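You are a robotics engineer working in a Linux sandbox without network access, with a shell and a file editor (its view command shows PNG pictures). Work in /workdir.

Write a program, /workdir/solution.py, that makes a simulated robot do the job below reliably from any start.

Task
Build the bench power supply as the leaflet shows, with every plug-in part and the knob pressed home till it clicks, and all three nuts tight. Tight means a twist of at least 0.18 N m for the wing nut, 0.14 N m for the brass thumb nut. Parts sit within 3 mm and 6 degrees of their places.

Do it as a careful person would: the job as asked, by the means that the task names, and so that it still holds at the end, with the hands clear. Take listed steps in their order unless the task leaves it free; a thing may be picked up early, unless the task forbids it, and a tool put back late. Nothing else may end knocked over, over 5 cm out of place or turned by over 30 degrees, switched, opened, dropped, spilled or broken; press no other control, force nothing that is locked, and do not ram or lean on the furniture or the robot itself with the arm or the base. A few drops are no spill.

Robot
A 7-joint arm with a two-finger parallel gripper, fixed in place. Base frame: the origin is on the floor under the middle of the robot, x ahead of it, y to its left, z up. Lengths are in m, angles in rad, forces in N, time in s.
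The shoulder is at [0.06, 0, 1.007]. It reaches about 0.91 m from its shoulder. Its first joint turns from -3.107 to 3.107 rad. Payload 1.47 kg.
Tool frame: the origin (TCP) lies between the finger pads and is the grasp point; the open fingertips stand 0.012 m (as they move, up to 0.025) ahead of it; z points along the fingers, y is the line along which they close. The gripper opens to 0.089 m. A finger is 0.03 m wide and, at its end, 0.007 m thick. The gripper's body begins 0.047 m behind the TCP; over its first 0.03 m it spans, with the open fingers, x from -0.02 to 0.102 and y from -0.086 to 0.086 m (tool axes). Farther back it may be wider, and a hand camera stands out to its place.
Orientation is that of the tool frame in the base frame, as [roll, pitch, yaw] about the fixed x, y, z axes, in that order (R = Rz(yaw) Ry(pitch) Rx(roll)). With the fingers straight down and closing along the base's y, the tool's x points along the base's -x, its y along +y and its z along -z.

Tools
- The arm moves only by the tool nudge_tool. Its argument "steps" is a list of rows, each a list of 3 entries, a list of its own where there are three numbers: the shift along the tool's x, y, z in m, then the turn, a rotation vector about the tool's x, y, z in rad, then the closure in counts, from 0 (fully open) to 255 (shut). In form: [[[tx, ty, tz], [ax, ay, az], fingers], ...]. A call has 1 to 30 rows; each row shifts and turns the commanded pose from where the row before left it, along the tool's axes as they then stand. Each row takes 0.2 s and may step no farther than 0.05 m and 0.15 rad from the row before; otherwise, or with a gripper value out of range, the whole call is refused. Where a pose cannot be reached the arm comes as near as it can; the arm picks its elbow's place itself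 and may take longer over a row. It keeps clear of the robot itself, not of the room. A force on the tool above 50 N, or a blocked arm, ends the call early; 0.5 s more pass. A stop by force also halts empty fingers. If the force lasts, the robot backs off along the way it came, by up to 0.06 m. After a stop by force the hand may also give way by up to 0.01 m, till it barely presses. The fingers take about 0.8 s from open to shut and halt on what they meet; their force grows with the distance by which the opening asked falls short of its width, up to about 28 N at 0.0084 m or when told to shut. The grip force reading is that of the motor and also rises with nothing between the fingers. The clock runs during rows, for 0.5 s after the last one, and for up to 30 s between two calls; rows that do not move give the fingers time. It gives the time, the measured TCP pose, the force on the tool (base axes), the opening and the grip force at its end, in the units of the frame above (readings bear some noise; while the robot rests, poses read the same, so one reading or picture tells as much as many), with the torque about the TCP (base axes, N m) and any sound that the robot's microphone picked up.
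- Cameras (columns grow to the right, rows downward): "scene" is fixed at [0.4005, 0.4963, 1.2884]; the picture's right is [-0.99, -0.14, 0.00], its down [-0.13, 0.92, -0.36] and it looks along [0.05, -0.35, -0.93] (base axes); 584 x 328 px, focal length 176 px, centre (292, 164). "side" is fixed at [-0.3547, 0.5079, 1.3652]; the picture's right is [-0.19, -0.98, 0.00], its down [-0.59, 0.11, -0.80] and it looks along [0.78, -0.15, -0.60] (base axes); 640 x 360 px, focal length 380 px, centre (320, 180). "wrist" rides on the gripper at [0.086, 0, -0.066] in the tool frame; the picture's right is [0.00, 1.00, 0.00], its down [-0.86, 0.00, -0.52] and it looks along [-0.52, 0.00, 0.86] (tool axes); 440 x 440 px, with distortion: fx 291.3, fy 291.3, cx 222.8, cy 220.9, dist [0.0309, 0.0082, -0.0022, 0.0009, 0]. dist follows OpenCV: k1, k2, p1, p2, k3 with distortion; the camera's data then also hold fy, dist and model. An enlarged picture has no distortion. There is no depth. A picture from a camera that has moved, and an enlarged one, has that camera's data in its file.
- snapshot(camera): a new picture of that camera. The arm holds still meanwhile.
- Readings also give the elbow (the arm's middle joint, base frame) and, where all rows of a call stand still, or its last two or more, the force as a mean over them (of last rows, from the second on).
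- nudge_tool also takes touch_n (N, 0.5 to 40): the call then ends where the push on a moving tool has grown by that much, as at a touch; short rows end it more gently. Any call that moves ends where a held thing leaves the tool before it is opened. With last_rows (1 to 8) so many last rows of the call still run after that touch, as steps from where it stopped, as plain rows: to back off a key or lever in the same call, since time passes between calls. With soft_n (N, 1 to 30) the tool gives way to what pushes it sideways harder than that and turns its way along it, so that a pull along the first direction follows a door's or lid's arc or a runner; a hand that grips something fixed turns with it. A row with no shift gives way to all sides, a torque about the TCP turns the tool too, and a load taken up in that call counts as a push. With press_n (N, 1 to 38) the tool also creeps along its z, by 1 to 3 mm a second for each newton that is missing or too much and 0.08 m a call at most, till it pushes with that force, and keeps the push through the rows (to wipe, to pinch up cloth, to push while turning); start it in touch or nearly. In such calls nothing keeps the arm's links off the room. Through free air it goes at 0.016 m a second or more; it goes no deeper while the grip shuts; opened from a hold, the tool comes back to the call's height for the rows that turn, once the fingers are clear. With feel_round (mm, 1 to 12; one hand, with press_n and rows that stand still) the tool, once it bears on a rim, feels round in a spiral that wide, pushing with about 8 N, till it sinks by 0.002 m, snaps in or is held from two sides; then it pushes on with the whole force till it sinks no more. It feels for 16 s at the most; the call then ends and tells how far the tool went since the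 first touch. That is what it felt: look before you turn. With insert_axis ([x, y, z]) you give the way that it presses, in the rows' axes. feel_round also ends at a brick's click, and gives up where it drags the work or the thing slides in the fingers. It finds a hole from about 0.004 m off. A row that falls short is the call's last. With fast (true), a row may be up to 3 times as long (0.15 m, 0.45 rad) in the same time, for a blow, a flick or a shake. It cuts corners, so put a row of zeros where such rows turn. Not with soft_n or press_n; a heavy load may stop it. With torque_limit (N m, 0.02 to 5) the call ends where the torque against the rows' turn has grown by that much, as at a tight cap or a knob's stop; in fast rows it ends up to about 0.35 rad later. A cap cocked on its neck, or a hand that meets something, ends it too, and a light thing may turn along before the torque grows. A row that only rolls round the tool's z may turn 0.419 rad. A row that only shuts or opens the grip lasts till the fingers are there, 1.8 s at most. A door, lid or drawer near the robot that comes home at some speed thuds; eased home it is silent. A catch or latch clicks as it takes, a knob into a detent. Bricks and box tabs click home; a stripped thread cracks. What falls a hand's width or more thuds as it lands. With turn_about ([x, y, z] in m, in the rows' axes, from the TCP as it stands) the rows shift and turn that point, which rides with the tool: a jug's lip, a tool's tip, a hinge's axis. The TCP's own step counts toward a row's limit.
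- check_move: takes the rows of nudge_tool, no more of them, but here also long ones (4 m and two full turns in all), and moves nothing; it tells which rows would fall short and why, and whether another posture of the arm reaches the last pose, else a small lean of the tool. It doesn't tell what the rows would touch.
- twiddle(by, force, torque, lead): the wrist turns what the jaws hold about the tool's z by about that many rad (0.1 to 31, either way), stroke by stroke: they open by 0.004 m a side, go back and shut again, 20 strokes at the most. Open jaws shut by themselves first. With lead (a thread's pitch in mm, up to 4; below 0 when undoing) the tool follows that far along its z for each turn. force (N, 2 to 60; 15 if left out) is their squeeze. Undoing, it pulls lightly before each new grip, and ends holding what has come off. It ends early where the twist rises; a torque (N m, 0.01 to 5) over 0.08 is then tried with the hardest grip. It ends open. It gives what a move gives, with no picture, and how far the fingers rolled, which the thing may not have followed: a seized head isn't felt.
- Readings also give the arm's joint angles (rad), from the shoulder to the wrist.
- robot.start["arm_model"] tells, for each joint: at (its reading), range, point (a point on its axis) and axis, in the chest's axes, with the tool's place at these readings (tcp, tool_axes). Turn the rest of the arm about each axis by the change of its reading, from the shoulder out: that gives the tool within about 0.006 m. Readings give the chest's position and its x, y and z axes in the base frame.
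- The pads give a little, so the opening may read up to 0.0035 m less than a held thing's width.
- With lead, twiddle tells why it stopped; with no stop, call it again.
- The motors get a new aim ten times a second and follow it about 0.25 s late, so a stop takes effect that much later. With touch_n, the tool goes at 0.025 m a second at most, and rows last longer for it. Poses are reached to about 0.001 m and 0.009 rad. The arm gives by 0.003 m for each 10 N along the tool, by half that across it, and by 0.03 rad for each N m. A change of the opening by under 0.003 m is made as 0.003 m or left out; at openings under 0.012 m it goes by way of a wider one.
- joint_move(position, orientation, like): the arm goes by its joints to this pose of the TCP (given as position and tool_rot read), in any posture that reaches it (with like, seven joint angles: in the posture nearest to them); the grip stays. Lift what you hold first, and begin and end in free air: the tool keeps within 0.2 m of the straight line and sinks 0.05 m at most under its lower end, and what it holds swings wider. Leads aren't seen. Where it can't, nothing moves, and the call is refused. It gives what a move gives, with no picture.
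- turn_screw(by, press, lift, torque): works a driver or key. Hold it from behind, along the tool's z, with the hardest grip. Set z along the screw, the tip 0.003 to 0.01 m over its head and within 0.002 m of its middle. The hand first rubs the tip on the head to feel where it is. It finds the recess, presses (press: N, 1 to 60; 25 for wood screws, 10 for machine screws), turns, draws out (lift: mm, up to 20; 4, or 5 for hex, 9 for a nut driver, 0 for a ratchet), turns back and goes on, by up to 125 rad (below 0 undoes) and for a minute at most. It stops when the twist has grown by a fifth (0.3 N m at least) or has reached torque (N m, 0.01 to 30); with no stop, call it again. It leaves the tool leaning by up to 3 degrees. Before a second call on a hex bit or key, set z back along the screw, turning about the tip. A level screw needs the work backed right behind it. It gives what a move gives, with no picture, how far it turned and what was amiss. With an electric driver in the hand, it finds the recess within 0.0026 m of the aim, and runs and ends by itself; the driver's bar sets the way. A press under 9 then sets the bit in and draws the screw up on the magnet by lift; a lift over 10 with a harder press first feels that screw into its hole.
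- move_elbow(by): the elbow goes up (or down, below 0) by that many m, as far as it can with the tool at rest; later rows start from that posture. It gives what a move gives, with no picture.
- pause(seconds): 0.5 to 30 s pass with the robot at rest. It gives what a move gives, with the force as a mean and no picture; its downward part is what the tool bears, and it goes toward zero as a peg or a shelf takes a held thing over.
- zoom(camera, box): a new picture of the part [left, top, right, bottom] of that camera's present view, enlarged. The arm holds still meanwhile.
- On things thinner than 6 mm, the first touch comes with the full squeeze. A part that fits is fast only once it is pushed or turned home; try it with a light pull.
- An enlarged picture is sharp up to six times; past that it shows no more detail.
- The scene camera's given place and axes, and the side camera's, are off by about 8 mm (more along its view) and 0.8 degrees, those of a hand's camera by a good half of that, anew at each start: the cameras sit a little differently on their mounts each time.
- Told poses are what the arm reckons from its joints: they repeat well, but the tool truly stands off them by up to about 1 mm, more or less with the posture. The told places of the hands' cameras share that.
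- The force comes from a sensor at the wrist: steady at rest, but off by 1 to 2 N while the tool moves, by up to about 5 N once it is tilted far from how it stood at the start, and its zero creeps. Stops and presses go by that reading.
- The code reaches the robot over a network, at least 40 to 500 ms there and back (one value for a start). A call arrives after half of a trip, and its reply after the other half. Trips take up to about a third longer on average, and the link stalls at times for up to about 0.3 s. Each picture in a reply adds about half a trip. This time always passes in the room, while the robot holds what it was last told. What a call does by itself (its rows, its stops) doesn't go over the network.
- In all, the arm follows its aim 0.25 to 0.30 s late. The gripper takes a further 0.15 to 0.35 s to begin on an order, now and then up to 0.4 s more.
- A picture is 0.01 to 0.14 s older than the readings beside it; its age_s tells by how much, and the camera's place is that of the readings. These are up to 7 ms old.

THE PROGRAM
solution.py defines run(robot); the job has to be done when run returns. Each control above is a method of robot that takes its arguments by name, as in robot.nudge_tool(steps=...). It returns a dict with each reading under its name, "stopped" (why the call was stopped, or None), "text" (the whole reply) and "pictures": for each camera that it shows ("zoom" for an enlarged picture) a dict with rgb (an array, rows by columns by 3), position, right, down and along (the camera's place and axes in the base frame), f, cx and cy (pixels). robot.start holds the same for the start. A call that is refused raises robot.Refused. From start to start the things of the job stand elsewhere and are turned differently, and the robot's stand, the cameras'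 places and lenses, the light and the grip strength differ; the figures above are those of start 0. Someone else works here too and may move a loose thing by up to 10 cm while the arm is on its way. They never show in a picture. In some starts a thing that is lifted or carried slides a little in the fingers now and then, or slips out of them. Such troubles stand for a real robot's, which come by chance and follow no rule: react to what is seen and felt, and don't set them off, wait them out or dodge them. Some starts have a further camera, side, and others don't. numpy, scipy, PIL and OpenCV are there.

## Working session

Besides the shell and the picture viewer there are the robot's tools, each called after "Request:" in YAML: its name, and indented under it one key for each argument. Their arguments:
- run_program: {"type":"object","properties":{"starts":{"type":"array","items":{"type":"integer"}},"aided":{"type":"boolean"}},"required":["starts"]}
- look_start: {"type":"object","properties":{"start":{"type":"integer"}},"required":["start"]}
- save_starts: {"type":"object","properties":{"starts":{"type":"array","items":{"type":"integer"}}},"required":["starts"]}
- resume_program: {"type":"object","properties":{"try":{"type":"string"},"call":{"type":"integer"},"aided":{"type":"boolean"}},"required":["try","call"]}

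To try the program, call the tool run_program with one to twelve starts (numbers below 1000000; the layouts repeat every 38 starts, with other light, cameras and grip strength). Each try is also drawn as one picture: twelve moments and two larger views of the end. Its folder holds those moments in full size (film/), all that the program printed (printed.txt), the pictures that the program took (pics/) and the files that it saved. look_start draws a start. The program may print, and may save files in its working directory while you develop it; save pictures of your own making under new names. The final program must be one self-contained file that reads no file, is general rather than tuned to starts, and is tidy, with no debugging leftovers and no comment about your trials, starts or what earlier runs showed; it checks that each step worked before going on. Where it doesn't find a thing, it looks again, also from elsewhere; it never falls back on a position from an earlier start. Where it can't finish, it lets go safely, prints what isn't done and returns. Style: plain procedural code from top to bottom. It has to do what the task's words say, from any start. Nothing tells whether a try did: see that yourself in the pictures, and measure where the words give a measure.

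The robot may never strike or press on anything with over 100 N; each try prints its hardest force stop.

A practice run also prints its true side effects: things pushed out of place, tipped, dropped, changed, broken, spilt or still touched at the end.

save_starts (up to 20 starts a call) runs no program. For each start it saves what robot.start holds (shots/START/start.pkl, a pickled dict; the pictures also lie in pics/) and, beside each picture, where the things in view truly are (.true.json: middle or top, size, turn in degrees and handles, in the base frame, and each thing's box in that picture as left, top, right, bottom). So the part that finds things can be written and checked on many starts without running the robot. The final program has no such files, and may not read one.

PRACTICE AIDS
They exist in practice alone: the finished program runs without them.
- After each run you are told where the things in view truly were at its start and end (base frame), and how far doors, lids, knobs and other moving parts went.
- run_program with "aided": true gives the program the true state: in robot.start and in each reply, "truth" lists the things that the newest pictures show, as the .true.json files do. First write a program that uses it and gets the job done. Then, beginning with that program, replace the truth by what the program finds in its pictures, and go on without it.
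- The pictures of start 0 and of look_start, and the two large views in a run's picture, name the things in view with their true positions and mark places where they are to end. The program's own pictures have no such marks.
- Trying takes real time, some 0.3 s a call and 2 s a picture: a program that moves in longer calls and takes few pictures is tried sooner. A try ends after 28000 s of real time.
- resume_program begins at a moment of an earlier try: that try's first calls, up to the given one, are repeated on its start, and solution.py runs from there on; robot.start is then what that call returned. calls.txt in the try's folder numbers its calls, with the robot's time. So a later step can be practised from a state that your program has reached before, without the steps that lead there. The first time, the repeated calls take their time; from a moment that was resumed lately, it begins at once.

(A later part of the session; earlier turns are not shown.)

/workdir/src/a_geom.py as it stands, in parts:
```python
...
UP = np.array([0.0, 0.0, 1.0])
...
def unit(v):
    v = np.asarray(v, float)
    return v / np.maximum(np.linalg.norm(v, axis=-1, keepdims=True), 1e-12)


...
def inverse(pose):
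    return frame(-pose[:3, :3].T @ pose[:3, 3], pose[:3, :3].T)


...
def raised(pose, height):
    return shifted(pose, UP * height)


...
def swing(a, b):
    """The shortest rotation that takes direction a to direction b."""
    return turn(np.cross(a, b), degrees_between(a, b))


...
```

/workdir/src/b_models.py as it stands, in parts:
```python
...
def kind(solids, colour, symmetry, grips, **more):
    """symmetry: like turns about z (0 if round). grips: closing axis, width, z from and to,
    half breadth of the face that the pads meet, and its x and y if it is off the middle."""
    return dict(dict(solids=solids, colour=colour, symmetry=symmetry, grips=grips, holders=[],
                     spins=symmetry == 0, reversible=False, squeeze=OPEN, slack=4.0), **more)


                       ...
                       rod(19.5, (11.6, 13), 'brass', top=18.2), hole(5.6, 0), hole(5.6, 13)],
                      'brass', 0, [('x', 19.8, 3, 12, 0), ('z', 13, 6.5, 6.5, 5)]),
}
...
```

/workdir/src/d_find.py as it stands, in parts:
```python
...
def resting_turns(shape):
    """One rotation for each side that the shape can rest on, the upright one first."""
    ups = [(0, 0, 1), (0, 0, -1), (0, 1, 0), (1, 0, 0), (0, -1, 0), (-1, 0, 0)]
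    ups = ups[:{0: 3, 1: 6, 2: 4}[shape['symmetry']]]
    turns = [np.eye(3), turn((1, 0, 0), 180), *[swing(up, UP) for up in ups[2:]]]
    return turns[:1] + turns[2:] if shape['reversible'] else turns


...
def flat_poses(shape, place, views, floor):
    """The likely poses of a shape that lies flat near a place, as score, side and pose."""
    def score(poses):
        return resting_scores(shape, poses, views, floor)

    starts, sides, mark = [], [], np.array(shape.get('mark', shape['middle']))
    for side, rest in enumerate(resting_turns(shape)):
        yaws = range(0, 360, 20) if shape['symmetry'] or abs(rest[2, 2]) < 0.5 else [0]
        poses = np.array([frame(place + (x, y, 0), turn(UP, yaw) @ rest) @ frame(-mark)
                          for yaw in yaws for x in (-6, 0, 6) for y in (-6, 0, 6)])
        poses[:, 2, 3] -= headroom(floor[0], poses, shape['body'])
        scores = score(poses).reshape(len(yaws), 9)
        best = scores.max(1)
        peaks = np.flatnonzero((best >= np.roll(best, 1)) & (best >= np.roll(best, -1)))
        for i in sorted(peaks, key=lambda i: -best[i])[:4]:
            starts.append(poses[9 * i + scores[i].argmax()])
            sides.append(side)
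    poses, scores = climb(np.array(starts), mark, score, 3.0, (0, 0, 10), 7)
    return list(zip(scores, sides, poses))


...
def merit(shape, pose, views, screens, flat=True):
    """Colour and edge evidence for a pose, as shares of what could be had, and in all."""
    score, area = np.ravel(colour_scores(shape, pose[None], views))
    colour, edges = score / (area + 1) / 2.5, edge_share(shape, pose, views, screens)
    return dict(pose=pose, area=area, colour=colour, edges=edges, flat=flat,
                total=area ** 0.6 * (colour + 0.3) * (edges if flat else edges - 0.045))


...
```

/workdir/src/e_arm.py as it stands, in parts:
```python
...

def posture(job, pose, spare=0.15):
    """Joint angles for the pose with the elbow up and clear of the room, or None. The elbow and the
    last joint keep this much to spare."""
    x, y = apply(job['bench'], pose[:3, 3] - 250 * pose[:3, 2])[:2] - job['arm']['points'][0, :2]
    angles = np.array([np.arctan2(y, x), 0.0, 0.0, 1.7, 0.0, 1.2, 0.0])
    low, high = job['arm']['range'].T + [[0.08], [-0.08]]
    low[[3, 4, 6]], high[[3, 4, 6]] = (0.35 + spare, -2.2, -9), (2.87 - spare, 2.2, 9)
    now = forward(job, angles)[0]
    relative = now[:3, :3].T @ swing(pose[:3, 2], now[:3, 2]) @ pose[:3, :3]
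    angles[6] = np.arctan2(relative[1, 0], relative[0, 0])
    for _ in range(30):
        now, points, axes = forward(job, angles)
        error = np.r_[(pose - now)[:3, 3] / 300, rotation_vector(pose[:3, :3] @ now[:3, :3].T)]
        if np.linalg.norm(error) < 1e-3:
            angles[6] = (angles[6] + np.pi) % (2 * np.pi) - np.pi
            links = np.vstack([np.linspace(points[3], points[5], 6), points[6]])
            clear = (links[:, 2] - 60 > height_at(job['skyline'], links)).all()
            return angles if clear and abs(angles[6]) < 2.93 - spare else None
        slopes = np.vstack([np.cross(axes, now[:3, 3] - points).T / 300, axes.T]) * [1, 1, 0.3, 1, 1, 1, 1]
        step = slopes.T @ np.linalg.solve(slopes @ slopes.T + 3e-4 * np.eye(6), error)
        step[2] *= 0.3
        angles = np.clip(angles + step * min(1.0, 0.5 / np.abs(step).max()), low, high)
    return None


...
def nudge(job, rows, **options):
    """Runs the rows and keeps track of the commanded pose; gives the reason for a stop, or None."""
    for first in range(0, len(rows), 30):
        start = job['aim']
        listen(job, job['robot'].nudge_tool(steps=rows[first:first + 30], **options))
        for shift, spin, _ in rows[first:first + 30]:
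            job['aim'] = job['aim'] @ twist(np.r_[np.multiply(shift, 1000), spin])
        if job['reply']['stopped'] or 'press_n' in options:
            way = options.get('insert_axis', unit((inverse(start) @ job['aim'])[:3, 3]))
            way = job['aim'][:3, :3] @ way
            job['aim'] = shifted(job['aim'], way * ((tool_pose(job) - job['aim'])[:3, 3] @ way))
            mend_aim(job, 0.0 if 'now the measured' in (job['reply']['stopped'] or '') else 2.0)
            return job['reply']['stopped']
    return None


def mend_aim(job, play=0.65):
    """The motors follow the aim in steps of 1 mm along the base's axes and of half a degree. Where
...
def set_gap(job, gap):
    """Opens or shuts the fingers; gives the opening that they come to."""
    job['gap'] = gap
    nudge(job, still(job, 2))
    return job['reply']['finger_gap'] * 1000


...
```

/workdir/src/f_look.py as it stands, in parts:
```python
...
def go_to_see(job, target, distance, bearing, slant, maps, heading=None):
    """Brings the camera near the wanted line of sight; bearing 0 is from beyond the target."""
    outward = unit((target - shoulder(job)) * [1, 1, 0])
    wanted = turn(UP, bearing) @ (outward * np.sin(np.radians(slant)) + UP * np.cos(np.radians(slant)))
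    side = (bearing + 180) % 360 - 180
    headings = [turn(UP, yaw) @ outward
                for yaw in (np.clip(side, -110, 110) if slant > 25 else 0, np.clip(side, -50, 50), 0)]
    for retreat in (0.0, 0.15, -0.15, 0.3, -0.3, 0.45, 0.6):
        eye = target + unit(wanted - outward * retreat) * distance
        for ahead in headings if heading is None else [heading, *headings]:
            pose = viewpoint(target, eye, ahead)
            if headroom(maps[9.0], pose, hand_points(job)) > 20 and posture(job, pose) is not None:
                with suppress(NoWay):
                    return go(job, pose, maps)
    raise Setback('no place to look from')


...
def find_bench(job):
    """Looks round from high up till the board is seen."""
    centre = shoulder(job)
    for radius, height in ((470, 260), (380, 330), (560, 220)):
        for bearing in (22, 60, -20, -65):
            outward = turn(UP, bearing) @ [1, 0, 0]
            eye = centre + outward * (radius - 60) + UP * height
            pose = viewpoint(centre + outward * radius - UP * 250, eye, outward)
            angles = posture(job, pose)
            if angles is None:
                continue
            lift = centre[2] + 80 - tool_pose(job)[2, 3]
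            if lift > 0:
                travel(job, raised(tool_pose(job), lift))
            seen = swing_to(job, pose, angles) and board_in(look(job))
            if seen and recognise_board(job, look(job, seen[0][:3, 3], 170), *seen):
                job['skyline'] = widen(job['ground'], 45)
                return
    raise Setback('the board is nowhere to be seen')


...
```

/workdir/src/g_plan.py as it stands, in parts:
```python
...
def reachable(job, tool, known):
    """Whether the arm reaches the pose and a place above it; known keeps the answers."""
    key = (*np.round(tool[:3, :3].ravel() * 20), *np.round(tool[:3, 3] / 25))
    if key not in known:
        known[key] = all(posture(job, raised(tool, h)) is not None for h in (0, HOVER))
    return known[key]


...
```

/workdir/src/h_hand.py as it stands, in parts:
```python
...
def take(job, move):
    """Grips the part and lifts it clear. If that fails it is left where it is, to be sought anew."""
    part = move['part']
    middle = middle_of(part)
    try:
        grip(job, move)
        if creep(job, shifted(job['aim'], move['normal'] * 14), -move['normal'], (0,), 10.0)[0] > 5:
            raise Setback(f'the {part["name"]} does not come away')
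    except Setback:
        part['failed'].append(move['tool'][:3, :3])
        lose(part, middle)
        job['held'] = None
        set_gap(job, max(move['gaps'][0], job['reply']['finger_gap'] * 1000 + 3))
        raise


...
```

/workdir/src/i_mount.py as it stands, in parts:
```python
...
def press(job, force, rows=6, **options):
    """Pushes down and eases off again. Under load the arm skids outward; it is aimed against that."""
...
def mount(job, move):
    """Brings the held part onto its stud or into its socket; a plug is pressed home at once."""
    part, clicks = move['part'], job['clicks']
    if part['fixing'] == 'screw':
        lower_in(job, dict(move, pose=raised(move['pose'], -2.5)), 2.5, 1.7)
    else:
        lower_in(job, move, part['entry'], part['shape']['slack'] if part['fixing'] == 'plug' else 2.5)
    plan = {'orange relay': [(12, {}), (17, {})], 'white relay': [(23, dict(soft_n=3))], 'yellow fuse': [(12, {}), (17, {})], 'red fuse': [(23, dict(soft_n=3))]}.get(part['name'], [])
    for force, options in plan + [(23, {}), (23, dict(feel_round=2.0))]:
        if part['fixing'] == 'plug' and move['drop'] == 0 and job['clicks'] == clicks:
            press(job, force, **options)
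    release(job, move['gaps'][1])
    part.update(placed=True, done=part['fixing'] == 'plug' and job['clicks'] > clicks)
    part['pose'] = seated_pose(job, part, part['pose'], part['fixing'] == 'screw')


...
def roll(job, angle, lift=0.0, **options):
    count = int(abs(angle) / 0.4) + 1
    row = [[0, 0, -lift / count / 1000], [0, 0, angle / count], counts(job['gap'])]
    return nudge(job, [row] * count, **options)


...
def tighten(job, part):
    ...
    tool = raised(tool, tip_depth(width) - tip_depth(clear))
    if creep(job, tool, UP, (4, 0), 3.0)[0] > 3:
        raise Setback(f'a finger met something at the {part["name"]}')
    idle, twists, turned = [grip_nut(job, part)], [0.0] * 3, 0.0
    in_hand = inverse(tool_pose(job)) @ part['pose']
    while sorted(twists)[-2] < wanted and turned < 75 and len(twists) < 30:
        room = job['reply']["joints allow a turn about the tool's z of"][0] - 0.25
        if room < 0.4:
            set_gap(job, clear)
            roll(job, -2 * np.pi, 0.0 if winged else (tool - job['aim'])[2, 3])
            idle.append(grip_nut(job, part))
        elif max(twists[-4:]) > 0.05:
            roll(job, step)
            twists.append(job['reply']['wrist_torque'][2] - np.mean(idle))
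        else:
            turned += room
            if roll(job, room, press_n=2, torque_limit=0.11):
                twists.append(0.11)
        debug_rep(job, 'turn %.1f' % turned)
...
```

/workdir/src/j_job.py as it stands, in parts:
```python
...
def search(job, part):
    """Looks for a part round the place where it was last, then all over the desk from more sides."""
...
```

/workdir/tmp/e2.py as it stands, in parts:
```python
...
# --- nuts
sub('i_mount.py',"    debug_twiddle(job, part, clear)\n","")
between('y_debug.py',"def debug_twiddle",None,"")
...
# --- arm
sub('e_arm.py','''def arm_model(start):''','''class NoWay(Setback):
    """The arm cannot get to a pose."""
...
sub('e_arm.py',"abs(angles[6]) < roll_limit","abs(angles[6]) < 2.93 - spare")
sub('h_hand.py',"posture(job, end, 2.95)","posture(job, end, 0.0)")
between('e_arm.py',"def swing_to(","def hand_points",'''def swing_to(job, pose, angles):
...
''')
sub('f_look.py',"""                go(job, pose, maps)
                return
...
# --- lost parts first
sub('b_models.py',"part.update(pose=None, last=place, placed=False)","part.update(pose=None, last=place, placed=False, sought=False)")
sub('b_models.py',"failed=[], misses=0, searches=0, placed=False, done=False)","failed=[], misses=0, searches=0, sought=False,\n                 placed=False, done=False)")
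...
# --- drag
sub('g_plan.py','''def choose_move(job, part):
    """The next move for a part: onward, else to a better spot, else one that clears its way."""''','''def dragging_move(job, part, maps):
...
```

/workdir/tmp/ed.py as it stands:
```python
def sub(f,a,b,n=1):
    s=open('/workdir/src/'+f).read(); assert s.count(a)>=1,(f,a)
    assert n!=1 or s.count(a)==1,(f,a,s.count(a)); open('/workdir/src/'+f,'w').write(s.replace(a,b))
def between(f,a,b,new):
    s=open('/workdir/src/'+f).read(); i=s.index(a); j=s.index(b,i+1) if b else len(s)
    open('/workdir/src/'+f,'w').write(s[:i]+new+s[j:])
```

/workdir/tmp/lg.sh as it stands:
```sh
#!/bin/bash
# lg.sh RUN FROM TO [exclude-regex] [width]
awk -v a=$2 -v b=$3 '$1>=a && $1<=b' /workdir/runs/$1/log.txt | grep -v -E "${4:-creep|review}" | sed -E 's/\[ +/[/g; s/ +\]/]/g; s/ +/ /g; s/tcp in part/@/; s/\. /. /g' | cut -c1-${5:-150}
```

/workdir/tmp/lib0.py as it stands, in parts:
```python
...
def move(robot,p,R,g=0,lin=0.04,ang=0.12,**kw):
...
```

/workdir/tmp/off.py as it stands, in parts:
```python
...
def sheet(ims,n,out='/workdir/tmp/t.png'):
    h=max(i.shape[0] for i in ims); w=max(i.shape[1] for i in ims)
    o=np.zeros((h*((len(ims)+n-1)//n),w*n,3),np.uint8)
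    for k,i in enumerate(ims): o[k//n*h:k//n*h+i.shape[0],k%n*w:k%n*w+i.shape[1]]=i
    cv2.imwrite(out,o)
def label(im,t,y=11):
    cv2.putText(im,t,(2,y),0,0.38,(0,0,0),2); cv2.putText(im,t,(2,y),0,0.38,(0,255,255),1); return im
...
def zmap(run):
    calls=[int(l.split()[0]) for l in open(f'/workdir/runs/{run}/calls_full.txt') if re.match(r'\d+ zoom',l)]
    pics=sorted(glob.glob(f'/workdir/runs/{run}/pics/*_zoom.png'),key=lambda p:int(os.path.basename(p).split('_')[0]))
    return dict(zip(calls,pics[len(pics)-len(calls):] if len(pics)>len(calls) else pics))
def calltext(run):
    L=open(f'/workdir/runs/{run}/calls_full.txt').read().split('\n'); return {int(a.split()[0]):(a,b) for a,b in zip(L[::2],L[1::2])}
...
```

View /workdir/tmp/t.png

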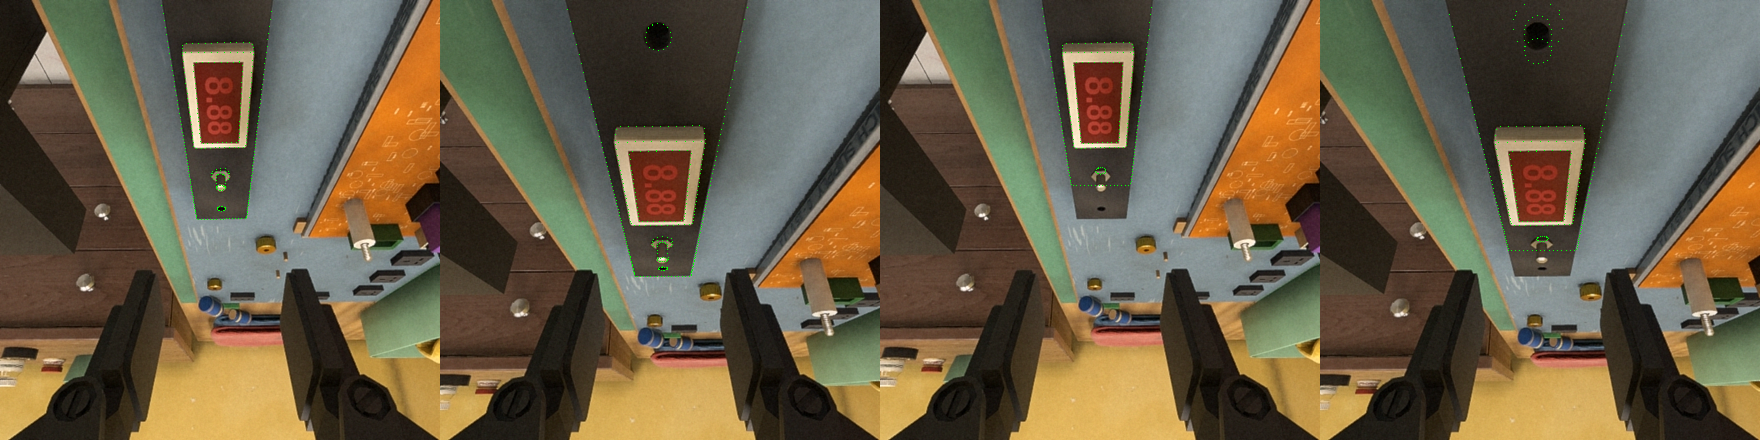

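```bash
cd /workdir/tmp; grep -n "SETBACK" ../runs/026_start4/log.txt | cut -c1-120; a=$(grep "CHECKPOINT meter" ../runs/026_start4/log.txt | awk '{print $1}'); ./lg.sh 026_start4 $a $((a+135)) "creep|review|turn [0-9]" 170
```

```text
324: 510 SETBACK thumb nut the thumb nut slipped out of the fingers
334: 611 SETBACK thumb nut the thumb nut is nowhere to be seen
360: 658 SETBACK thumb nut the thumb nut slipped out of the fingers
 495 seat meter panel c0.09 e0.87 [0.38 100.24 55.53] up [-0. -0. 1.] [-0.11 0.15 0.57] [-0.07 0.16 0.02]
 495 rise -0.13
 495 CHECKPOINT meter panel clock 818 cpu 91 real 1084 mem 304
 495 move thumb nut mount 0.10 0 0 w 19.8 drop 0.0 [26.8 26.8] @ [0. -6. 27.2] to [-74.5 100.35 58.99]
 501 close thumb nut c0.61 e0.84 [204.49 -60.91 -4.41] up [-0. 0. 1.] [0.79 -0.32 0.04] [0. -0. 8.99]
 501 move thumb nut mount 0.06 0 0 w 19.8 drop 0.0 [26.8 26.8] @ [0. -3. 27.2] to [-74.5 100.35 58.99]
 506 grip 19.8 18.5 27.7 [-0.2, -0.3, 0.0] short 0.62 False
 507 ref thumb nut c0.00 e0.84 [204.65 -60.99 -4.42] up [-0. 0. 1.] [-0.2 -0.07 -0.19] [-0. -0. -0.]
 510 SETBACK thumb nut the thumb nut slipped out of the fingers
 510 CHECKPOINT setback clock 841 cpu 93 real 1104 mem 304
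 521 search thumb nut c0.02 e0.37 LEAN [190.82 -71.42 -0.84] up [-0.34 0.93 -0.1]
 521 search thumb nut c0.02 e0.37 [195.32 -70.1 -1.33] up [0. 1. 0.]
 551 search thumb nut c0.06 e0.38 [191.8 -71.95 -1.32] up [-0. 1. -0.]
 551 search thumb nut c0.01 e0.45 LEAN [194.28 -70.33 -0.1] up [0.11 0.93 -0.35]
 581 search thumb nut c0.07 e0.43 LEAN [193.82 -69.72 -0.13] up [-0.18 0.87 -0.46]
 581 search thumb nut c0.07 e0.45 LEAN [193.82 -69.63 -0.11] up [-0.09 0.88 -0.46]
 611 search thumb nut NONE
 611 search thumb nut NONE
 611 SETBACK thumb nut the thumb nut is nowhere to be seen
 611 CHECKPOINT setback clock 938 cpu 106 real 1223 mem 304
 621 search thumb nut c0.24 e0.45 LEAN [192.46 -70.56 -0.06] up [-0.11 0.86 -0.5]
 621 search thumb nut c0.33 e0.73 LEAN [193.41 -70.23 -1.03] up [-0.09 0.81 0.58]
 625 close thumb nut c0.49 e0.78 [193.81 -69.95 -1.1] up [-0.09 0.81 0.58] [0.4 0.28 -0.] [-0. 0. 0.03]
 630 grip 19.8 17.7 28.0 [-0.1, -0.3, -0.1] short 0.03 False
```

```bash
cd /workdir/tmp; grep -h -A2 "twists" ../runs/026_start*/log.txt | grep -v -E "seat|rise|search|^--|CHECK" | sed -E 's/\[ +/[/g; s/ +\]/]/g; s/ +/ /g; s/0\.([0-9])/.\1/g' | cut -c1-210 | head -50
```

```text
 596 twists [0. 0. 0. .11 .03 .09 .15 .1 .06 .09 .08 .08 .08 .11 .1 .11 .08 .09 .1 .14 .12 .1 -.02 .02 .02 .02 .11 .23 .21] [.02 .01 .01 0. .01 .01 .01] .21
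 681 twists [0. 0. 0. .11 .07 .09 .09 .11 .09 .1 .04 .05 .1 .09 .05 .09 .07 .07 .01 .02 .02 -.01 .11 .04 .13 .15 .18 .24 .25] [.03 .01 .02 .03 .03 .02 .02] .237
 630 twists [0. 0. 0. .11 .24 .18 .11 .19 .17 .01 .22] [.01 0. .01 0. .01 -.01 0. 0.] .218
 700 twists [0. 0. 0. .11 .1 .21 .22 .09 -0. .17 .05 .26] [.01 .01 0. .02 .01 .02 .01] .219
 583 twists [0. 0. 0. .11 .02 .03 .1 .12 .07 .16 .11 .08 .13 .12 .1 .11 .08 .02 .01 -.02 .02 .11 .22 .06 .2 -.02 .27] [0. 0. 0. 0. -.01 .01 0. 0.] .22
 666 twists [0. 0. 0. .11 -.01 -.04 -.02 .07 .11 .13 .11 .12 .1 .11 .11 .12 .03 -.01 -.02 -.01 .11 .3 .24] [0. -.01 0. 0. -.01 -.02 -.01 -.01] .238
 656 twists [0. 0. 0. .11 .27 .12 .03 .21] [.01 0. 0. .01 0. .01 .01] .214
 725 twists [0. 0. 0. .11 .27 .05 .02 .22] [.02 .01 .01 0. 0. .01 0. .01] .222
 695 twists [0. 0. 0. .11 -.03 .03 .03 .03 .11 -.02 -.02 .08 .07 .07 .01 .01 .01 -.01 .11 .18 .22 .08 .07 .24] [0. -.01 -.01 0. 0. -.01 0.] .224
 789 twists [0. 0. 0. .11 .04 .06 -.02 .08 -.02 0. -.02 -.01 .11 .28 .22] [-.01 0. 0. 0. 0. -.01 0.] .223
 520 twists [0. 0. 0. .11 .02 .23 .27] [0. 0. 0. 0. 0. 0. 0. 0.] .23
 603 twists [0. 0. 0. .11 .09 .2 .25 .15 -.02 .19 .04 .19 .16 -.09 .2 .12 .06 .17 .02 .3] [0. 0. 0. .01 .01 .01 .01 .01] .254
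 533 twists [0. 0. 0. .11 .05 .08 .12 .18 .23 -.02 .02 .02 .03 .11 .06 .23] [.01 0. 0. 0. .02 0. .01] .225
 605 twists [0. 0. 0. .11 -.01 -.02 .02 -.02 .11 .23 .14 .05 .24] [.01 .01 .01 .01 0. 0. 0.] .234
 739 twists [0. 0. 0. .11 .31 .21 .08 .31] [.03 .04 .03 .04 .03 .04 .03 .04] .305
 810 twists [0. 0. 0. .11 .29 .17 .01 .22] [.05 .04 .05 .06 .05 .05 .06 .05] .219
 549 twists [0. 0. 0. .11 .15 .24 .1 -.01 .16 .02 .27] [-.01 -.02 -.01 0. 0. -.01 -.02 -.03] .243
 624 twists [0. 0. 0. .11 .03 .01 -0. .01 .11 .21 .26 .09 .17 .2 .02 .27] [-.02 -.03 -.03 -.03 -.03 -.02 -.02] .256
 503 twists [0. 0. 0. .11 .03 .05 .09 .14 .17 .13 .14 .12 .11 .11 .12 .12 .12 .11 .14 -.02 .02 .02 -.02 .11 .25 .15 .07 .28] [.01 .01 .01 .01 0. .02 .01] .25
 588 twists [0. 0. 0. .11 .08 .04 .01 .1 .08 .04 .08 .13 .12 .13 .15 .07 0. 0. .02 .02 .11 .05 .09 .13 .16 -.01 .01 .01 .01 .11] [.02 .02 .02 .02 .03 .01 .02] .15
 588 SETBACK thumb nut the thumb nut took a twist of only .15 N m
 613 twists [0. 0. 0. .11 .13 .24 .24] [.02] .24
 654 twists [0. 0. 0. .11 .03 .08 .11 .11 .14 .16 .06 .07 .11 .03 .04 .11 .09 .1 .09 .01 .01 .01 -.01 .11 .01 .07 .07 .03 .02 .02] [.01 0. .01 0. .02] .143
 654 SETBACK thumb nut the thumb nut took a twist of only .14 N m
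 710 twists [0. 0. 0. .11 .07 .16 .16 .17 .14 .12 .11 .12 .11 .11 .09 .06 .15 .18 .2 .07 -.04 .26 .03 .21 .17 -0. .24] [.02 .01 0. .02] .238
 797 twists [0. 0. 0. .11 0. 0. .11 .01 .02 -.02 -.01 .11 .02 .05 .08 .06 .03 .03 .06 .04 .06 .1 .13 .14 .16 .14 -.01 -.01 -.01 -.01] [.01 .01 0. .01 .01 .01 .02] .142
 797 SETBACK thumb nut the thumb nut took a twist of only .14 N m
 823 twists [0. 0. 0. .11 .27 .14 -.02 .29] [.02] .27
```

```bash
cd /workdir/tmp; grep -l "588 twists" ../runs/026*/log.txt; ./lg.sh 026_start8 545 590 "review|local" 150 | grep -E "turn|twists|creep|in " | sed -E 's/aim \[[^]]*\]//' | cut -c1-130
```

```text
 545 turn 9.6 [74.83 100.14 78.79]  [-0.2, -0.4, 0.0] [0.1, -0.01, 0.04] 0.0193 []
 546 turn 15.7 [74.9 99.64 78.49]  [0.4, -0.5, 0.1] [0.15, -0.04, -0.02] 0.0193 ['stopped in row 9: the torque grew by the amount 
 547 turn 15.7 [74.83 99.57 78.49]  [0.1, -0.3, 0.0] [0.11, -0.02, 0.1] 0.0193 []
 548 turn 15.7 [74.76 99.64 78.49]  [0.2, -0.5, -0.3] [0.13, 0.0, 0.06] 0.0193 []
 549 turn 15.7 [74.68 99.71 78.49]  [0.1, -0.4, 0.0] [0.1, -0.01, 0.03] 0.0193 []
 550 turn 15.7 [74.68 99.71 78.49]  [-0.1, -0.4, -0.3] [0.1, -0.02, 0.12] 0.0193 []
 551 turn 15.7 [74.68 99.85 78.49]  [0.3, -0.7, -0.1] [0.11, 0.02, 0.1] 0.0193 []
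 552 turn 15.7 [74.61 99.92 78.49]  [0.1, -0.6, 0.0] [0.13, 0.03, 0.06] 0.0193 []
 553 turn 15.7 [74.68 99.99 78.49]  [0.3, -0.8, 0.4] [0.11, 0.02, 0.1] 0.0193 []
 554 turn 15.7 [74.76 100.06 78.49]  [-0.4, -0.7, 0.5] [0.05, 0.01, 0.15] 0.0193 []
 555 turn 15.7 [74.83 100.14 78.49]  [-0.6, -0.5, 0.3] [0.12, -0.03, 0.14] 0.0193 []
 556 turn 15.7 [74.9 100.06 78.49]  [0.1, -1.3, -0.2] [0.12, 0.03, 0.15] 0.0193 []
 557 turn 15.7 [74.97 100.14 78.49]  [-0.1, -0.3, 0.0] [0.07, -0.03, 0.17] 0.0193 []
 558 turn 15.7 [75.04 100.06 78.49]  [0.2, -0.3, 0.0] [0.09, -0.01, 0.09] 0.0193 []
 561 turn 15.7 [74.61 99.64 81.99]  [-0.2, 0.6, -0.5] [0.07, 0.02, 0.03] 0.0193 []
 562 turn 15.7 [74.97 99.57 82.09]  [-0.4, 0.1, -0.3] [0.13, 0.02, 0.02] 0.0193 []
 563 turn 15.7 [74.97 99.57 82.09]  [-0.1, -0.2, -0.1] [0.07, 0.0, 0.02] 0.0193 []
 564 turn 15.7 [74.97 99.57 81.99]  [-0.3, -0.4, 0.0] [0.12, -0.01, 0.04] 0.0193 []
 565 turn 15.7 [74.9 99.64 81.99]  [-0.1, -1.1, -0.2] [0.12, 0.01, 0.04] 0.0193 []
 566 turn 20.8 [75.18 99.5 81.09]  [0.0, -0.4, -0.6] [0.13, 0.03, 0.01] 0.0193 []
 569 turn 20.8 [75.18 99.92 80.79]  [0.5, -0.1, -0.3] [0.09, -0.01, 0.02] 0.0193 []
 570 turn 26.9 [75.11 100.14 80.29]  [-0.4, 0.2, 2.3] [0.12, 0.0, 0.05] 0.0193 []
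 573 turn 26.9 [75.25 99.57 79.39]  [-0.5, -0.9, 0.0] [0.1, -0.03, 0.03] 0.0193 []
 574 turn 32.9 [75.39 99.85 78.79]  [0.2, 0.4, 0.9] [0.09, -0.03, -0.03] 0.0193 ['stopped in row 15: the torque grew by the amount
 575 turn 32.9 [75.32 99.78 78.79]  [-0.3, 0.0, 0.1] [0.1, -0.01, 0.07] 0.0193 []
 576 turn 32.9 [75.25 99.71 78.79]  [-0.1, -0.6, -0.1] [0.09, 0.02, 0.11] 0.0193 []
 577 turn 32.9 [75.18 99.64 78.69]  [-0.6, -0.3, -0.3] [0.12, 0.01, 0.15] 0.0193 []
 578 turn 32.9 [75.11 99.71 78.79]  [0.6, 0.0, -0.4] [0.02, 0.02, 0.18] 0.0193 []
 581 turn 32.9 [74.9 99.78 80.29]  [-1.0, 0.6, -0.6] [0.09, 0.0, 0.03] 0.0193 []
 582 turn 32.9 [74.9 99.78 80.19]  [-0.6, 0.5, -0.2] [0.07, 0.0, 0.01] 0.0193 []
 583 turn 32.9 [74.9 99.78 80.19]  [0.0, -0.1, -0.3] [0.09, -0.01, 0.03] 0.0193 []
 584 turn 32.9 [74.83 99.85 80.09]  [0.4, 0.1, -0.4] [0.07, 0.05, 0.03] 0.0193 []
 585 turn 32.9 [74.9 99.92 80.09]  [-0.1, -0.4, -0.4] [0.1, -0.01, 0.03] 0.0193 []
 586 turn 38.2 [74.9 100.06 79.49]  [-0.1, -0.3, 0.1] [0.11, 0.0, 0.0] 0.0188 ['stopped in row 7: the torque grew by the amount as
 588 twists [0. 0. 0. 0.11 0.08 0.04 0.01 0.1 0.08 0.04 0.08 0.13 0.12 0.13 0.15 0.07 0. 0. 0.02 0.02 0.11 0.05 0.09 0.13 0.16 -0.
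```

```bash
cd /workdir/tmp; python - <<'E'
from off import *
L=calltext('026_start8')
for k in list(range(532,547))+list(range(558,582)):
    a,b=L[k]
    g=lambda n: (re.search(n+r': (\[.*?\]|\S+)',b) or [0,''])[1]
    print(a[:75].ljust(75),g('position'),g('ft_force'),g('wrist_torque'),g('finger_gap'))
E
./lg.sh 026_start8 530 582 "review|local" 150 | grep -E "turn" | sed -E 's/(aim \[[^]]*\]).*/\1/' | awk 'NR<6 || NR>20'
```

```text
532 nudge_tool {'steps': 3}                                                 [0.5547, 0.2782, 0.858] [0.1, -0.7, -0.1] [0.11, 0.01, 0.02] 0.0272
533 nudge_tool {'steps': 2}                                                 [0.5547, 0.2779, 0.8556] [-0.1, -0.9, -0.1] [0.12, -0.01, 0.02] 0.0272
534 zoom {'camera': 'wrist', 'box': [0, 0, 440, 440]}                          
535 nudge_tool {'steps': 6, 'touch_n': 3.0}                                 [0.5547, 0.2775, 0.8346] [-0.3, -1.0, -0.1] [0.14, -0.04, 0.02] 0.0272
536 nudge_tool {'steps': 4, 'touch_n': 3.0}                                 [0.5543, 0.2776, 0.8316] [-0.1, -0.9, 0.0] [0.14, -0.02, 0.02] 0.0272
537 nudge_tool {'steps': 2}                                                 [0.5543, 0.2781, 0.8319] [0.2, -0.4, 0.5] [0.14, -0.01, 0.02] 0.0193
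538 nudge_tool {'steps': 9, 'press_n': 2, 'torque_limit': 0.11}             [0.554, 0.2777, 0.8316] [0.2, -0.5, 0.4] [0.12, 0.02, 0.03] 0.0193
539 nudge_tool {'steps': 2}                                                 [0.554, 0.2777, 0.8315] [0.1, -0.7, 0.0] [0.1, 0.02, 0.02] 0.026
540 nudge_tool {'steps': 16}                                                [0.5543, 0.2781, 0.8319] [-0.2, -0.7, -0.2] [0.1, -0.03, 0.02] 0.026
541 nudge_tool {'steps': 2}                                                 [0.5545, 0.2779, 0.8308] [0.1, -0.5, -0.2] [0.12, -0.02, 0.03] 0.0193
542 nudge_tool {'steps': 16, 'press_n': 2, 'torque_limit': 0.11}            [0.5547, 0.2779, 0.83] [-0.5, -0.9, 2.6] [0.13, 0.04, 0.03] 0.0193
543 nudge_tool {'steps': 2}                                                 [0.5544, 0.2775, 0.8287] [-0.2, -1.0, 0.0] [0.13, 0.0, 0.03] 0.026
544 nudge_tool {'steps': 16}                                                [0.5547, 0.2781, 0.8291] [-0.2, -0.6, -0.1] [0.09, -0.04, 0.02] 0.026
545 nudge_tool {'steps': 2}                                                 [0.5546, 0.2781, 0.8289] [-0.2, -0.4, 0.0] [0.1, -0.01, 0.04] 0.0193
546 nudge_tool {'steps': 16, 'press_n': 2, 'torque_limit': 0.11}            [0.5543, 0.2777, 0.8286] [0.4, -0.5, 0.1] [0.15, -0.04, -0.02] 0.0193
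558 nudge_tool {'steps': 1}                                                 [0.5547, 0.2779, 0.8286] [0.2, -0.3, 0.0] [0.09, -0.01, 0.09] 0.0193
559 nudge_tool {'steps': 2}                                                 [0.5547, 0.2779, 0.8286] [0.0, -0.8, -0.2] [0.12, 0.0, 0.02] 0.026
560 nudge_tool {'steps': 16}                                                [0.5543, 0.2774, 0.8322] [-0.1, -0.6, -0.5] [0.09, -0.01, 0.02] 0.026
561 nudge_tool {'steps': 2}                                                 [0.5541, 0.2779, 0.8321] [-0.2, 0.6, -0.5] [0.07, 0.02, 0.03] 0.0193
562 nudge_tool {'steps': 1}                                                 [0.5543, 0.2776, 0.8322] [-0.4, 0.1, -0.3] [0.13, 0.02, 0.02] 0.0193
563 nudge_tool {'steps': 1}                                                 [0.5543, 0.2776, 0.8322] [-0.1, -0.2, -0.1] [0.07, 0.0, 0.02] 0.0193
564 nudge_tool {'steps': 1}                                                 [0.5543, 0.2776, 0.8321] [-0.3, -0.4, 0.0] [0.12, -0.01, 0.04] 0.0193
565 nudge_tool {'steps': 1}                                                 [0.5543, 0.2777, 0.8321] [-0.1, -1.1, -0.2] [0.12, 0.01, 0.04] 0.0193
566 nudge_tool {'steps': 13, 'press_n': 2, 'torque_limit': 0.11}            [0.5544, 0.2774, 0.8312] [0.0, -0.4, -0.6] [0.13, 0.03, 0.01] 0.0193
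567 nudge_tool {'steps': 2}                                                 [0.5545, 0.2773, 0.8313] [0.0, -0.7, -0.5] [0.11, -0.01, 0.02] 0.0249
568 nudge_tool {'steps': 16}                                                [0.5547, 0.2778, 0.8311] [-0.1, -0.4, -0.3] [0.06, -0.02, 0.03] 0.0249
569 nudge_tool {'steps': 2}                                                 [0.5547, 0.2777, 0.8309] [0.5, -0.1, -0.3] [0.09, -0.01, 0.02] 0.0193
570 nudge_tool {'steps': 16, 'press_n': 2, 'torque_limit': 0.11}            [0.5548, 0.2779, 0.8304] [-0.4, 0.2, 2.3] [0.12, 0.0, 0.05] 0.0193
571 nudge_tool {'steps': 2}                                                 [0.5549, 0.2778, 0.8291] [0.1, -0.6, -0.5] [0.09, 0.0, 0.01] 0.0249
572 nudge_tool {'steps': 16}                                                [0.5544, 0.2775, 0.8296] [0.0, -0.4, -0.2] [0.07, -0.01, 0.01] 0.0249
573 nudge_tool {'steps': 2}                                                 [0.5545, 0.2774, 0.8295] [-0.5, -0.9, 0.0] [0.1, -0.03, 0.03] 0.0193
574 nudge_tool {'steps': 16, 'press_n': 2, 'torque_limit': 0.11}            [0.5548, 0.2775, 0.8289] [0.2, 0.4, 0.9] [0.09, -0.03, -0.03] 0.0193
575 nudge_tool {'steps': 1}                                                 [0.5547, 0.2775, 0.8289] [-0.3, 0.0, 0.1] [0.1, -0.01, 0.07] 0.0193
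576 nudge_tool {'steps': 1}                                                 [0.5546, 0.2775, 0.8289] [-0.1, -0.6, -0.1] [0.09, 0.02, 0.11] 0.0193
577 nudge_tool {'steps': 1}                                                 [0.5545, 0.2775, 0.8288] [-0.6, -0.3, -0.3] [0.12, 0.01, 0.15] 0.0193
578 nudge_tool {'steps': 1}                                                 [0.5545, 0.2776, 0.8289] [0.6, 0.0, -0.4] [0.02, 0.02, 0.18] 0.0193
579 nudge_tool {'steps': 2}                                                 [0.5545, 0.2776, 0.8289] [0.2, -0.6, -0.1] [0.1, 0.02, 0.02] 0.0249
580 nudge_tool {'steps': 16}                                                [0.5546, 0.2772, 0.8298] [0.4, -0.5, -0.7] [0.09, 0.04, 0.02] 0.0249
581 nudge_tool {'steps': 2}                                                 [0.5544, 0.2778, 0.8304] [-1.0, 0.6, -0.6] [0.09, 0.0, 0.03] 0.0193
 538 turn 3.6 [74.68 99.43 81.49] aim [0.21 0.32 -0.3]
 541 turn 3.6 [74.9 99.92 80.69] aim [-0. -0.17 0.5]
 542 turn 9.6 [75.04 100.06 79.89] aim [-0.15 -0.31 1.3]
 545 turn 9.6 [74.83 100.14 78.79] aim [0.07 -0.39 2.4]
 546 turn 15.7 [74.9 99.64 78.49] aim [0. 0. 0.]
 564 turn 15.7 [74.97 99.57 81.99] aim [-0.07 0.07 -0.8]
 565 turn 15.7 [74.9 99.64 81.99] aim [0. 0. -0.8]
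 566 turn 20.8 [75.18 99.5 81.09] aim [-0.28 0.14 0.1]
 569 turn 20.8 [75.18 99.92 80.79] aim [-0.28 -0.28 0.4]
 570 turn 26.9 [75.11 100.14 80.29] aim [-0.21 -0.49 0.9]
 573 turn 26.9 [75.25 99.57 79.39] aim [-0.35 0.07 1.8]
 574 turn 32.9 [75.39 99.85 78.79] aim [0. 0. 0.]
 575 turn 32.9 [75.32 99.78 78.79] aim [0.07 0.07 0.]
 576 turn 32.9 [75.25 99.71 78.79] aim [0.14 0.14 0.]
 577 turn 32.9 [75.18 99.64 78.69] aim [0.21 0.21 0.1]
 578 turn 32.9 [75.11 99.71 78.79] aim [0.28 0.14 0.]
 581 turn 32.9 [74.9 99.78 80.29] aim [0.5 0.07 0.9]
 582 turn 32.9 [74.9 99.78 80.19] aim [0.5 0.07 1.]
```

```bash
cd /workdir/tmp; ./lg.sh 026_start4 621 700 "review|turn [0-9]|creep" 170; python - <<'E'
from off import *
run='026_start4'
L=calltext(run)
for k in (506,508,509,510,654,655,656,657,658):
    a,b=L[k]
    g=lambda n: (re.search(n+r': (\[.*?\]|\S+)',b) or [0,''])[1]
    print(a[:55].ljust(55),g('position'),g('ft_force'),g('finger_gap'),b[b.find('stopped'):][:150] if 'stopped' in b else '', re.findall('heard[^|]*',b))
z=zmap(run); ks=[k for k in z if 500<=k<=508 or 623<=k<=660]; print(ks)
sheet([label(cv2.resize(cv2.imread(z[k]),(300,300)),str(k)) for k in ks],6)
E
```

```text
 621 search thumb nut c0.24 e0.45 LEAN [192.46 -70.56 -0.06] up [-0.11 0.86 -0.5]
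 621 search thumb nut c0.33 e0.73 LEAN [193.41 -70.23 -1.03] up [-0.09 0.81 0.58]
 625 close thumb nut c0.49 e0.78 [193.81 -69.95 -1.1] up [-0.09 0.81 0.58] [0.4 0.28 -0.] [-0. 0. 0.03]
 630 grip 19.8 17.7 28.0 [-0.1, -0.3, -0.1] short 0.03 False
 631 ref thumb nut c0.00 e0.84 [192.92 -70.03 -1.17] up [-0.09 0.81 0.58] [-0.1 0.16 -0.11] [-0. 0. 0.]
 637 held thumb nut c0.00 e0.97 [263.6 -16.88 27.45] up [-0. -0. 1.] [0.04 0.01 0.04] [-0. -0. 0.]
 639 down -2.05 True
 641 move thumb nut mount 0.04 0 0 w 19.8 drop 0.0 [26.8 26.8] @ [0. -0. 27.2] to [-74.5 100.35 58.99]
 647 close thumb nut c0.51 e0.86 [263.34 -17.71 6.56] up [-0. -0. 1.] [-0.53 -1.27 0.] [0. -0. -3.4]
 647 move thumb nut mount 0.04 0 0 w 19.8 drop 0.0 [26.8 26.8] @ [0. -0. 27.2] to [-74.5 100.35 58.99]
 652 grip 19.8 18.700000000000003 28.2 [-0.1, -0.3, -0.1] short -0.37 False
 653 ref thumb nut c0.00 e0.85 [263.31 -17.56 7.02] up [-0. -0. 1.] [-0.16 0.17 -0.15] [0.01 -0. 0.]
 658 SETBACK thumb nut the thumb nut slipped out of the fingers
 658 CHECKPOINT setback clock 1017 cpu 114 real 1305 mem 304
 660 REFUSED [-1.39 -1.01 -0.01 2.71 0.68 1.44 -1.46] [-0.62, -0.183, 0.182, 2.613, 0.04, 0.705, 0.04]
 661 REFUSED [-1.24 -0.84 0.03 2.69 0.56 1.29 -1.16] [-0.62, -0.183, 0.182, 2.613, 0.04, 0.705, 0.04]
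 673 search thumb nut c0.54 e0.72 [93.21 41.04 7.05] up [-0. -0. 1.]
 673 search thumb nut c0.55 e0.72 [93.2 41.03 7.05] up [-0. -0. 1.]
 673 move thumb nut mount 0.03 0 0 w 19.8 drop 0.0 [26.8 26.8] @ [0. -0. 27.2] to [-74.5 100.35 58.99]
 677 close thumb nut c0.27 e0.89 LEAN [93.69 41.16 6.58] up [-0. -0.01 1.] [0.49 0.13 0.03] [-0.48 0.2 5.96]
 677 move thumb nut mount 0.04 0 0 w 19.8 drop 0.0 [26.8 26.8] @ [0. -0. 27.2] to [-74.5 100.35 58.99]
 682 grip 19.8 18.5 27.6 [0.0, -0.3, 0.0] short -0.12 False
 683 ref thumb nut c0.00 e0.86 [94.36 40.79 6.47] up [-0. -0.01 1.] [-0.14 -0.01 -0.14] [-0.01 -0. 0.]
 689 held thumb nut c0.00 e0.98 [-74.94 100.12 77.26] up [0. -0. 1.] [0.06 0.02 0.06] [0. 0. 0.]
 690 local [0.38 -0.1 0.19] [-0. -0. 0.] 354 377
 694 in 0 1.14 drop 0.0 [-0.22 -0.19]
 700 local [-0.06 -0.3 0.3] [0. -0. 0.03] 416 450
506 nudge_tool {'steps': 2}                             [0.2743, -0.2743, 0.7676] [-0.2, -0.3, 0.0] 0.0185  []
508 nudge_tool {'steps': 6, 'touch_n': 10.0}            [0.2743, -0.2745, 0.7819] [0.1, -0.3, -0.6] 0.0185  []
509 check_move {'steps': 10}                                []
510 nudge_tool {'steps': 3}                             [0.2745, -0.2737, 0.8497] [0.1, -0.3, -0.3] 0.0 stopped in row 3: the held thing left the tool; the commanded pose is now the measured one []
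654 nudge_tool {'steps': 5, 'touch_n': 10.0}            [0.321, -0.3328, 0.7921] [-0.1, -0.2, -0.6] 0.0187  []
655 check_move {'steps': 13}                                []
656 nudge_tool {'steps': 3}                             [0.3213, -0.3323, 0.8498] [0.1, -0.3, -0.5] 0.0187  []
657 nudge_tool {'steps': 30}                            [0.3699, -0.1924, 0.8487] [0.0, -0.3, -0.4] 0.0187  []
658 nudge_tool {'steps': 30}                            [0.3833, -0.1535, 0.8484] [0.2, 0.0, -0.2] 0.0 stopped in row 9: the held thing left the tool; the commanded pose is now the measured one []
[501, 507, 623, 625, 631, 637, 645, 647, 653]
```

```bash
cd /workdir/tmp; for r in ../runs/025_* ../runs/026_*; do echo "$(basename $r) takes $(grep -c ' grip ' $r/log.txt) slid $(grep -c SLID $r/log.txt) $(grep SETBACK $r/log.txt | sed -E 's/.*SETBACK //' | sed -E 's/^(.*) the \1/\1/' | cut -c1-42 | sort | uniq -c | sed -E 's/ +/ /g' | tr '\n' ';')"; done
```

```text
025_start0 takes 0 slid 0 
025_start1 takes 0 slid 0 
025_start10 takes 0 slid 0 
025_start11 takes 29 slid 1  1 capacitor is not where it was seen; 2 regulator card is not where it was seen; 1 transformer is not where it was seen;
025_start2 takes 30 slid 1  1 in let_go the purple relay met something 7; 2 purple relay does not go into its place; 1 purple relay met something 10 mm above the; 2 regulator card is not where it was seen; 1 white relay no way to the pose: it found n; 4 wing nut there is no room to take hold of ;
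025_start3 takes 0 slid 0 
025_start4 takes 0 slid 0 
025_start5 takes 33 slid 2  1 orange relay the fingers closed to 0 mm in; 2 regulator card is not where it was seen; 2 yellow fuse is not where it was seen;
025_start6 takes 0 slid 0 
025_start7 takes 23 slid 2  1 capacitor is not where it was seen; 1 in let_go the white relay met something 5 ; 1 orange relay met something 11 mm above the; 2 regulator card is not where it was seen; 2 regulator card no way to the pose: it foun; 3 white relay does not go into its place; 1 white relay slipped out of the fingers;
025_start8 takes 0 slid 0 
025_start9 takes 0 slid 0 
026_start0 takes 21 slid 0  1 white relay is not where it was seen;
026_start1 takes 23 slid 6  1 yellow fuse the fingers closed to 0 mm ins;
026_start10 takes 17 slid 0  1 white relay is not where it was seen;
026_start12 takes 21 slid 1  4 knob is not felt in its socket; 4 meter panel there is no room to take hold ;
026_start13 takes 23 slid 0  3 meter panel the views of the meter panel d; 1 red fuse the rectifier is not where it was; 1 white relay the fingers closed to 0 mm ins;
026_start2 takes 19 slid 1 
026_start3 takes 19 slid 1 
026_start4 takes 24 slid 1  1 thumb nut is nowhere to be seen; 2 thumb nut slipped out of the fingers;
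026_start6 takes 19 slid 0  4 meter panel there is no room to take hold ; 1 orange relay is not where it was seen; 4 purple relay does not come away;
026_start7 takes 20 slid 0 
026_start8 takes 17 slid 0  1 thumb nut took a twist of only 0.15 N m;
026_start9 takes 24 slid 0  1 purple relay is not where it was seen; 2 thumb nut took a twist of only 0.14 N m;
```

```bash
cd /workdir/tmp; cat > q4.py <<'E'
import glob,re,numpy as np,collections
def nums(s): return [float(x) for x in re.findall(r'-?\d+\.?\d*(?:e-?\d+)?',s)]
D=collections.defaultdict(list)
for f in sorted(glob.glob('/workdir/runs/026*/log.txt')):
    for l in open(f):
        w=l.split()
        if len(w)<2: continue
        if w[1]=='move': name=re.search(r'move (.*) (mount|hold|turn|shift|drag)',l)[1]
        if w[1]=='press':
            v=nums(l[l.index('}')+1:]); D[name,w[2],l[l.index('{'):l.index('}')+1]].append((np.hypot(*v[6:8]),v[8],'snap' in l))
for k,v in D.items():
    v=np.array(v); print(k,len(v),'lat %.1f max %.1f  fz %.1f max %.1f snap %d'%(v[:,0].mean(),v[:,0].max(),v[:,1].mean(),v[:,1].max(),v[:,2].sum()))
E
python q4.py
```

```text
('regulator card', '9', "{'feel_round': 2.0}") 9 lat 0.7 max 1.3  fz 0.0 max 0.6 snap 9
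('orange relay', '12', '{}') 12 lat 4.9 max 6.9  fz 10.8 max 12.4 snap 0
('orange relay', '17', '{}') 12 lat 3.1 max 4.7  fz 15.6 max 18.7 snap 12
('white relay', '23', "{'soft_n': 3}") 12 lat 1.3 max 2.3  fz 21.8 max 23.3 snap 12
('purple relay', '23', '{}') 11 lat 5.0 max 6.0  fz 23.8 max 25.5 snap 11
('yellow fuse', '12', '{}') 11 lat 4.9 max 5.9  fz 11.3 max 12.4 snap 0
('yellow fuse', '17', '{}') 11 lat 3.9 max 5.2  fz 17.5 max 19.1 snap 11
('red fuse', '23', "{'soft_n': 3}") 12 lat 2.0 max 3.9  fz 22.3 max 24.6 snap 12
('knob', '23', '{}') 14 lat 5.3 max 10.2  fz 16.7 max 26.2 snap 10
('regulator card', '23', '{}') 3 lat 5.0 max 6.0  fz 23.9 max 24.6 snap 3
('knob', '9', "{'feel_round': 2.0}") 4 lat 0.8 max 0.9  fz 0.8 max 1.5 snap 0
('knob', '23', "{'feel_round': 2.0}") 4 lat 3.8 max 5.2  fz 8.4 max 9.8 snap 0
('yellow fuse', '26', '{}') 1 lat 2.6 max 2.6  fz 12.0 max 12.0 snap 0
('red fuse', '9', "{'feel_round': 2.0}") 1 lat 1.8 max 1.8  fz -0.3 max -0.3 snap 0
('thumb nut', '9', "{'feel_round': 2.0}") 1 lat 4.2 max 4.2  fz 7.9 max 7.9 snap 0
```

```bash
cd /workdir/tmp; cp -r ../src src_026; cat > e1.py <<'E'
from ed import *
# pull
sub('h_hand.py',"-move['normal'], (0,), 10.0)[0] > 5","-move['normal'], (0,), 20.0)[0] > 5")
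# posture
sub('e_arm.py','''def posture(job, pose, spare=0.15):
    """Joint angles for the pose with the elbow up and clear of the room, or None. The elbow and the
    last joint keep this much to spare."""''','''def posture(job, pose, spare=0.15, fold=3.14):
    """Joint angles for the pose with the elbow up and clear of the room, or None. The elbow folds
    no further than this, and keeps some angle to spare when stretched, as does the last joint."""''')
sub('e_arm.py',"(2.87 - spare, 2.2, 9)","(fold, 2.2, 9)")
sub('g_plan.py',"posture(job, raised(tool, h)) is not None for h","posture(job, raised(tool, h), fold=3.1) is not None for h")
sub('f_look.py',"> 20 and posture(job, pose) is not None","> 20 and posture(job, pose, fold=2.72) is not None")
sub('f_look.py',"            angles = posture(job, pose)\n","            angles = posture(job, pose, fold=2.72)\n")
# area
sub('d_find.py',"total=area ** 0.6 *","total=min(area, 3300) ** 0.6 *")
# rests
sub('b_models.py',"spins=symmetry == 0, reversible=False,","spins=symmetry == 0, reversible=False, tilts=[],")
sub('b_models.py',"('z', 13, 6.5, 6.5, 5)]),","('z', 13, 6.5, 6.5, 5)], tilts=[(0, 0.78, 0.62)]),")
sub('d_find.py',"enumerate(resting_turns(shape)):\n        yaws = range(0, 360, 20) if shape['symmetry'] or abs(rest[2, 2]) < 0.5 else [0]",
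 "enumerate(resting_turns(shape) + [swing(up, UP) for up in shape['tilts']]):\n        yaws = range(0, 360, 20) if shape['symmetry'] or abs(rest[2, 2]) < 0.9 else [0]")
# aim
sub('e_arm.py','''            way = options.get('insert_axis', unit((inverse(start) @ job['aim'])[:3, 3]))
            way = job['aim'][:3, :3] @ way
''','''            way = UP if 'press_n' in options else unit((inverse(start) @ job['aim'])[:3, 3])
            way = job['aim'][:3, :3] @ options.get('insert_axis', way)
''')
sub('i_mount.py',"            set_gap(job, clear)\n            roll(job, -2","            set_gap(job, clear)\n            mend_aim(job)\n            roll(job, -2")
between('i_mount.py',"    plan = {","        if part['fixing'] == 'plug' and move['drop']","    for options in (dict(soft_n=3), dict(feel_round=2.0)):\n")
sub('i_mount.py',"            press(job, force, **options)\n    release","            press(job, 23, **options)\n    release")
E
python e1.py; cd ..; sed -n 78,96p src/i_mount.py
```

```text
    move['part']['pose'][2, 3] = move['pose'][2, 3]


def mount(job, move):
    """Brings the held part onto its stud or into its socket; a plug is pressed home at once."""
    part, clicks = move['part'], job['clicks']
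    if part['fixing'] == 'screw':
        lower_in(job, dict(move, pose=raised(move['pose'], -2.5)), 2.5, 1.7)
    else:
        lower_in(job, move, part['entry'], part['shape']['slack'] if part['fixing'] == 'plug' else 2.5)
    for options in (dict(soft_n=3), dict(feel_round=2.0)):
        if part['fixing'] == 'plug' and move['drop'] == 0 and job['clicks'] == clicks:
            press(job, 23, **options)
    release(job, move['gaps'][1])
    part.update(placed=True, done=part['fixing'] == 'plug' and job['clicks'] > clicks)
    part['pose'] = seated_pose(job, part, part['pose'], part['fixing'] == 'screw')


def seated_pose(job, part, pose, keep_height=False):
```

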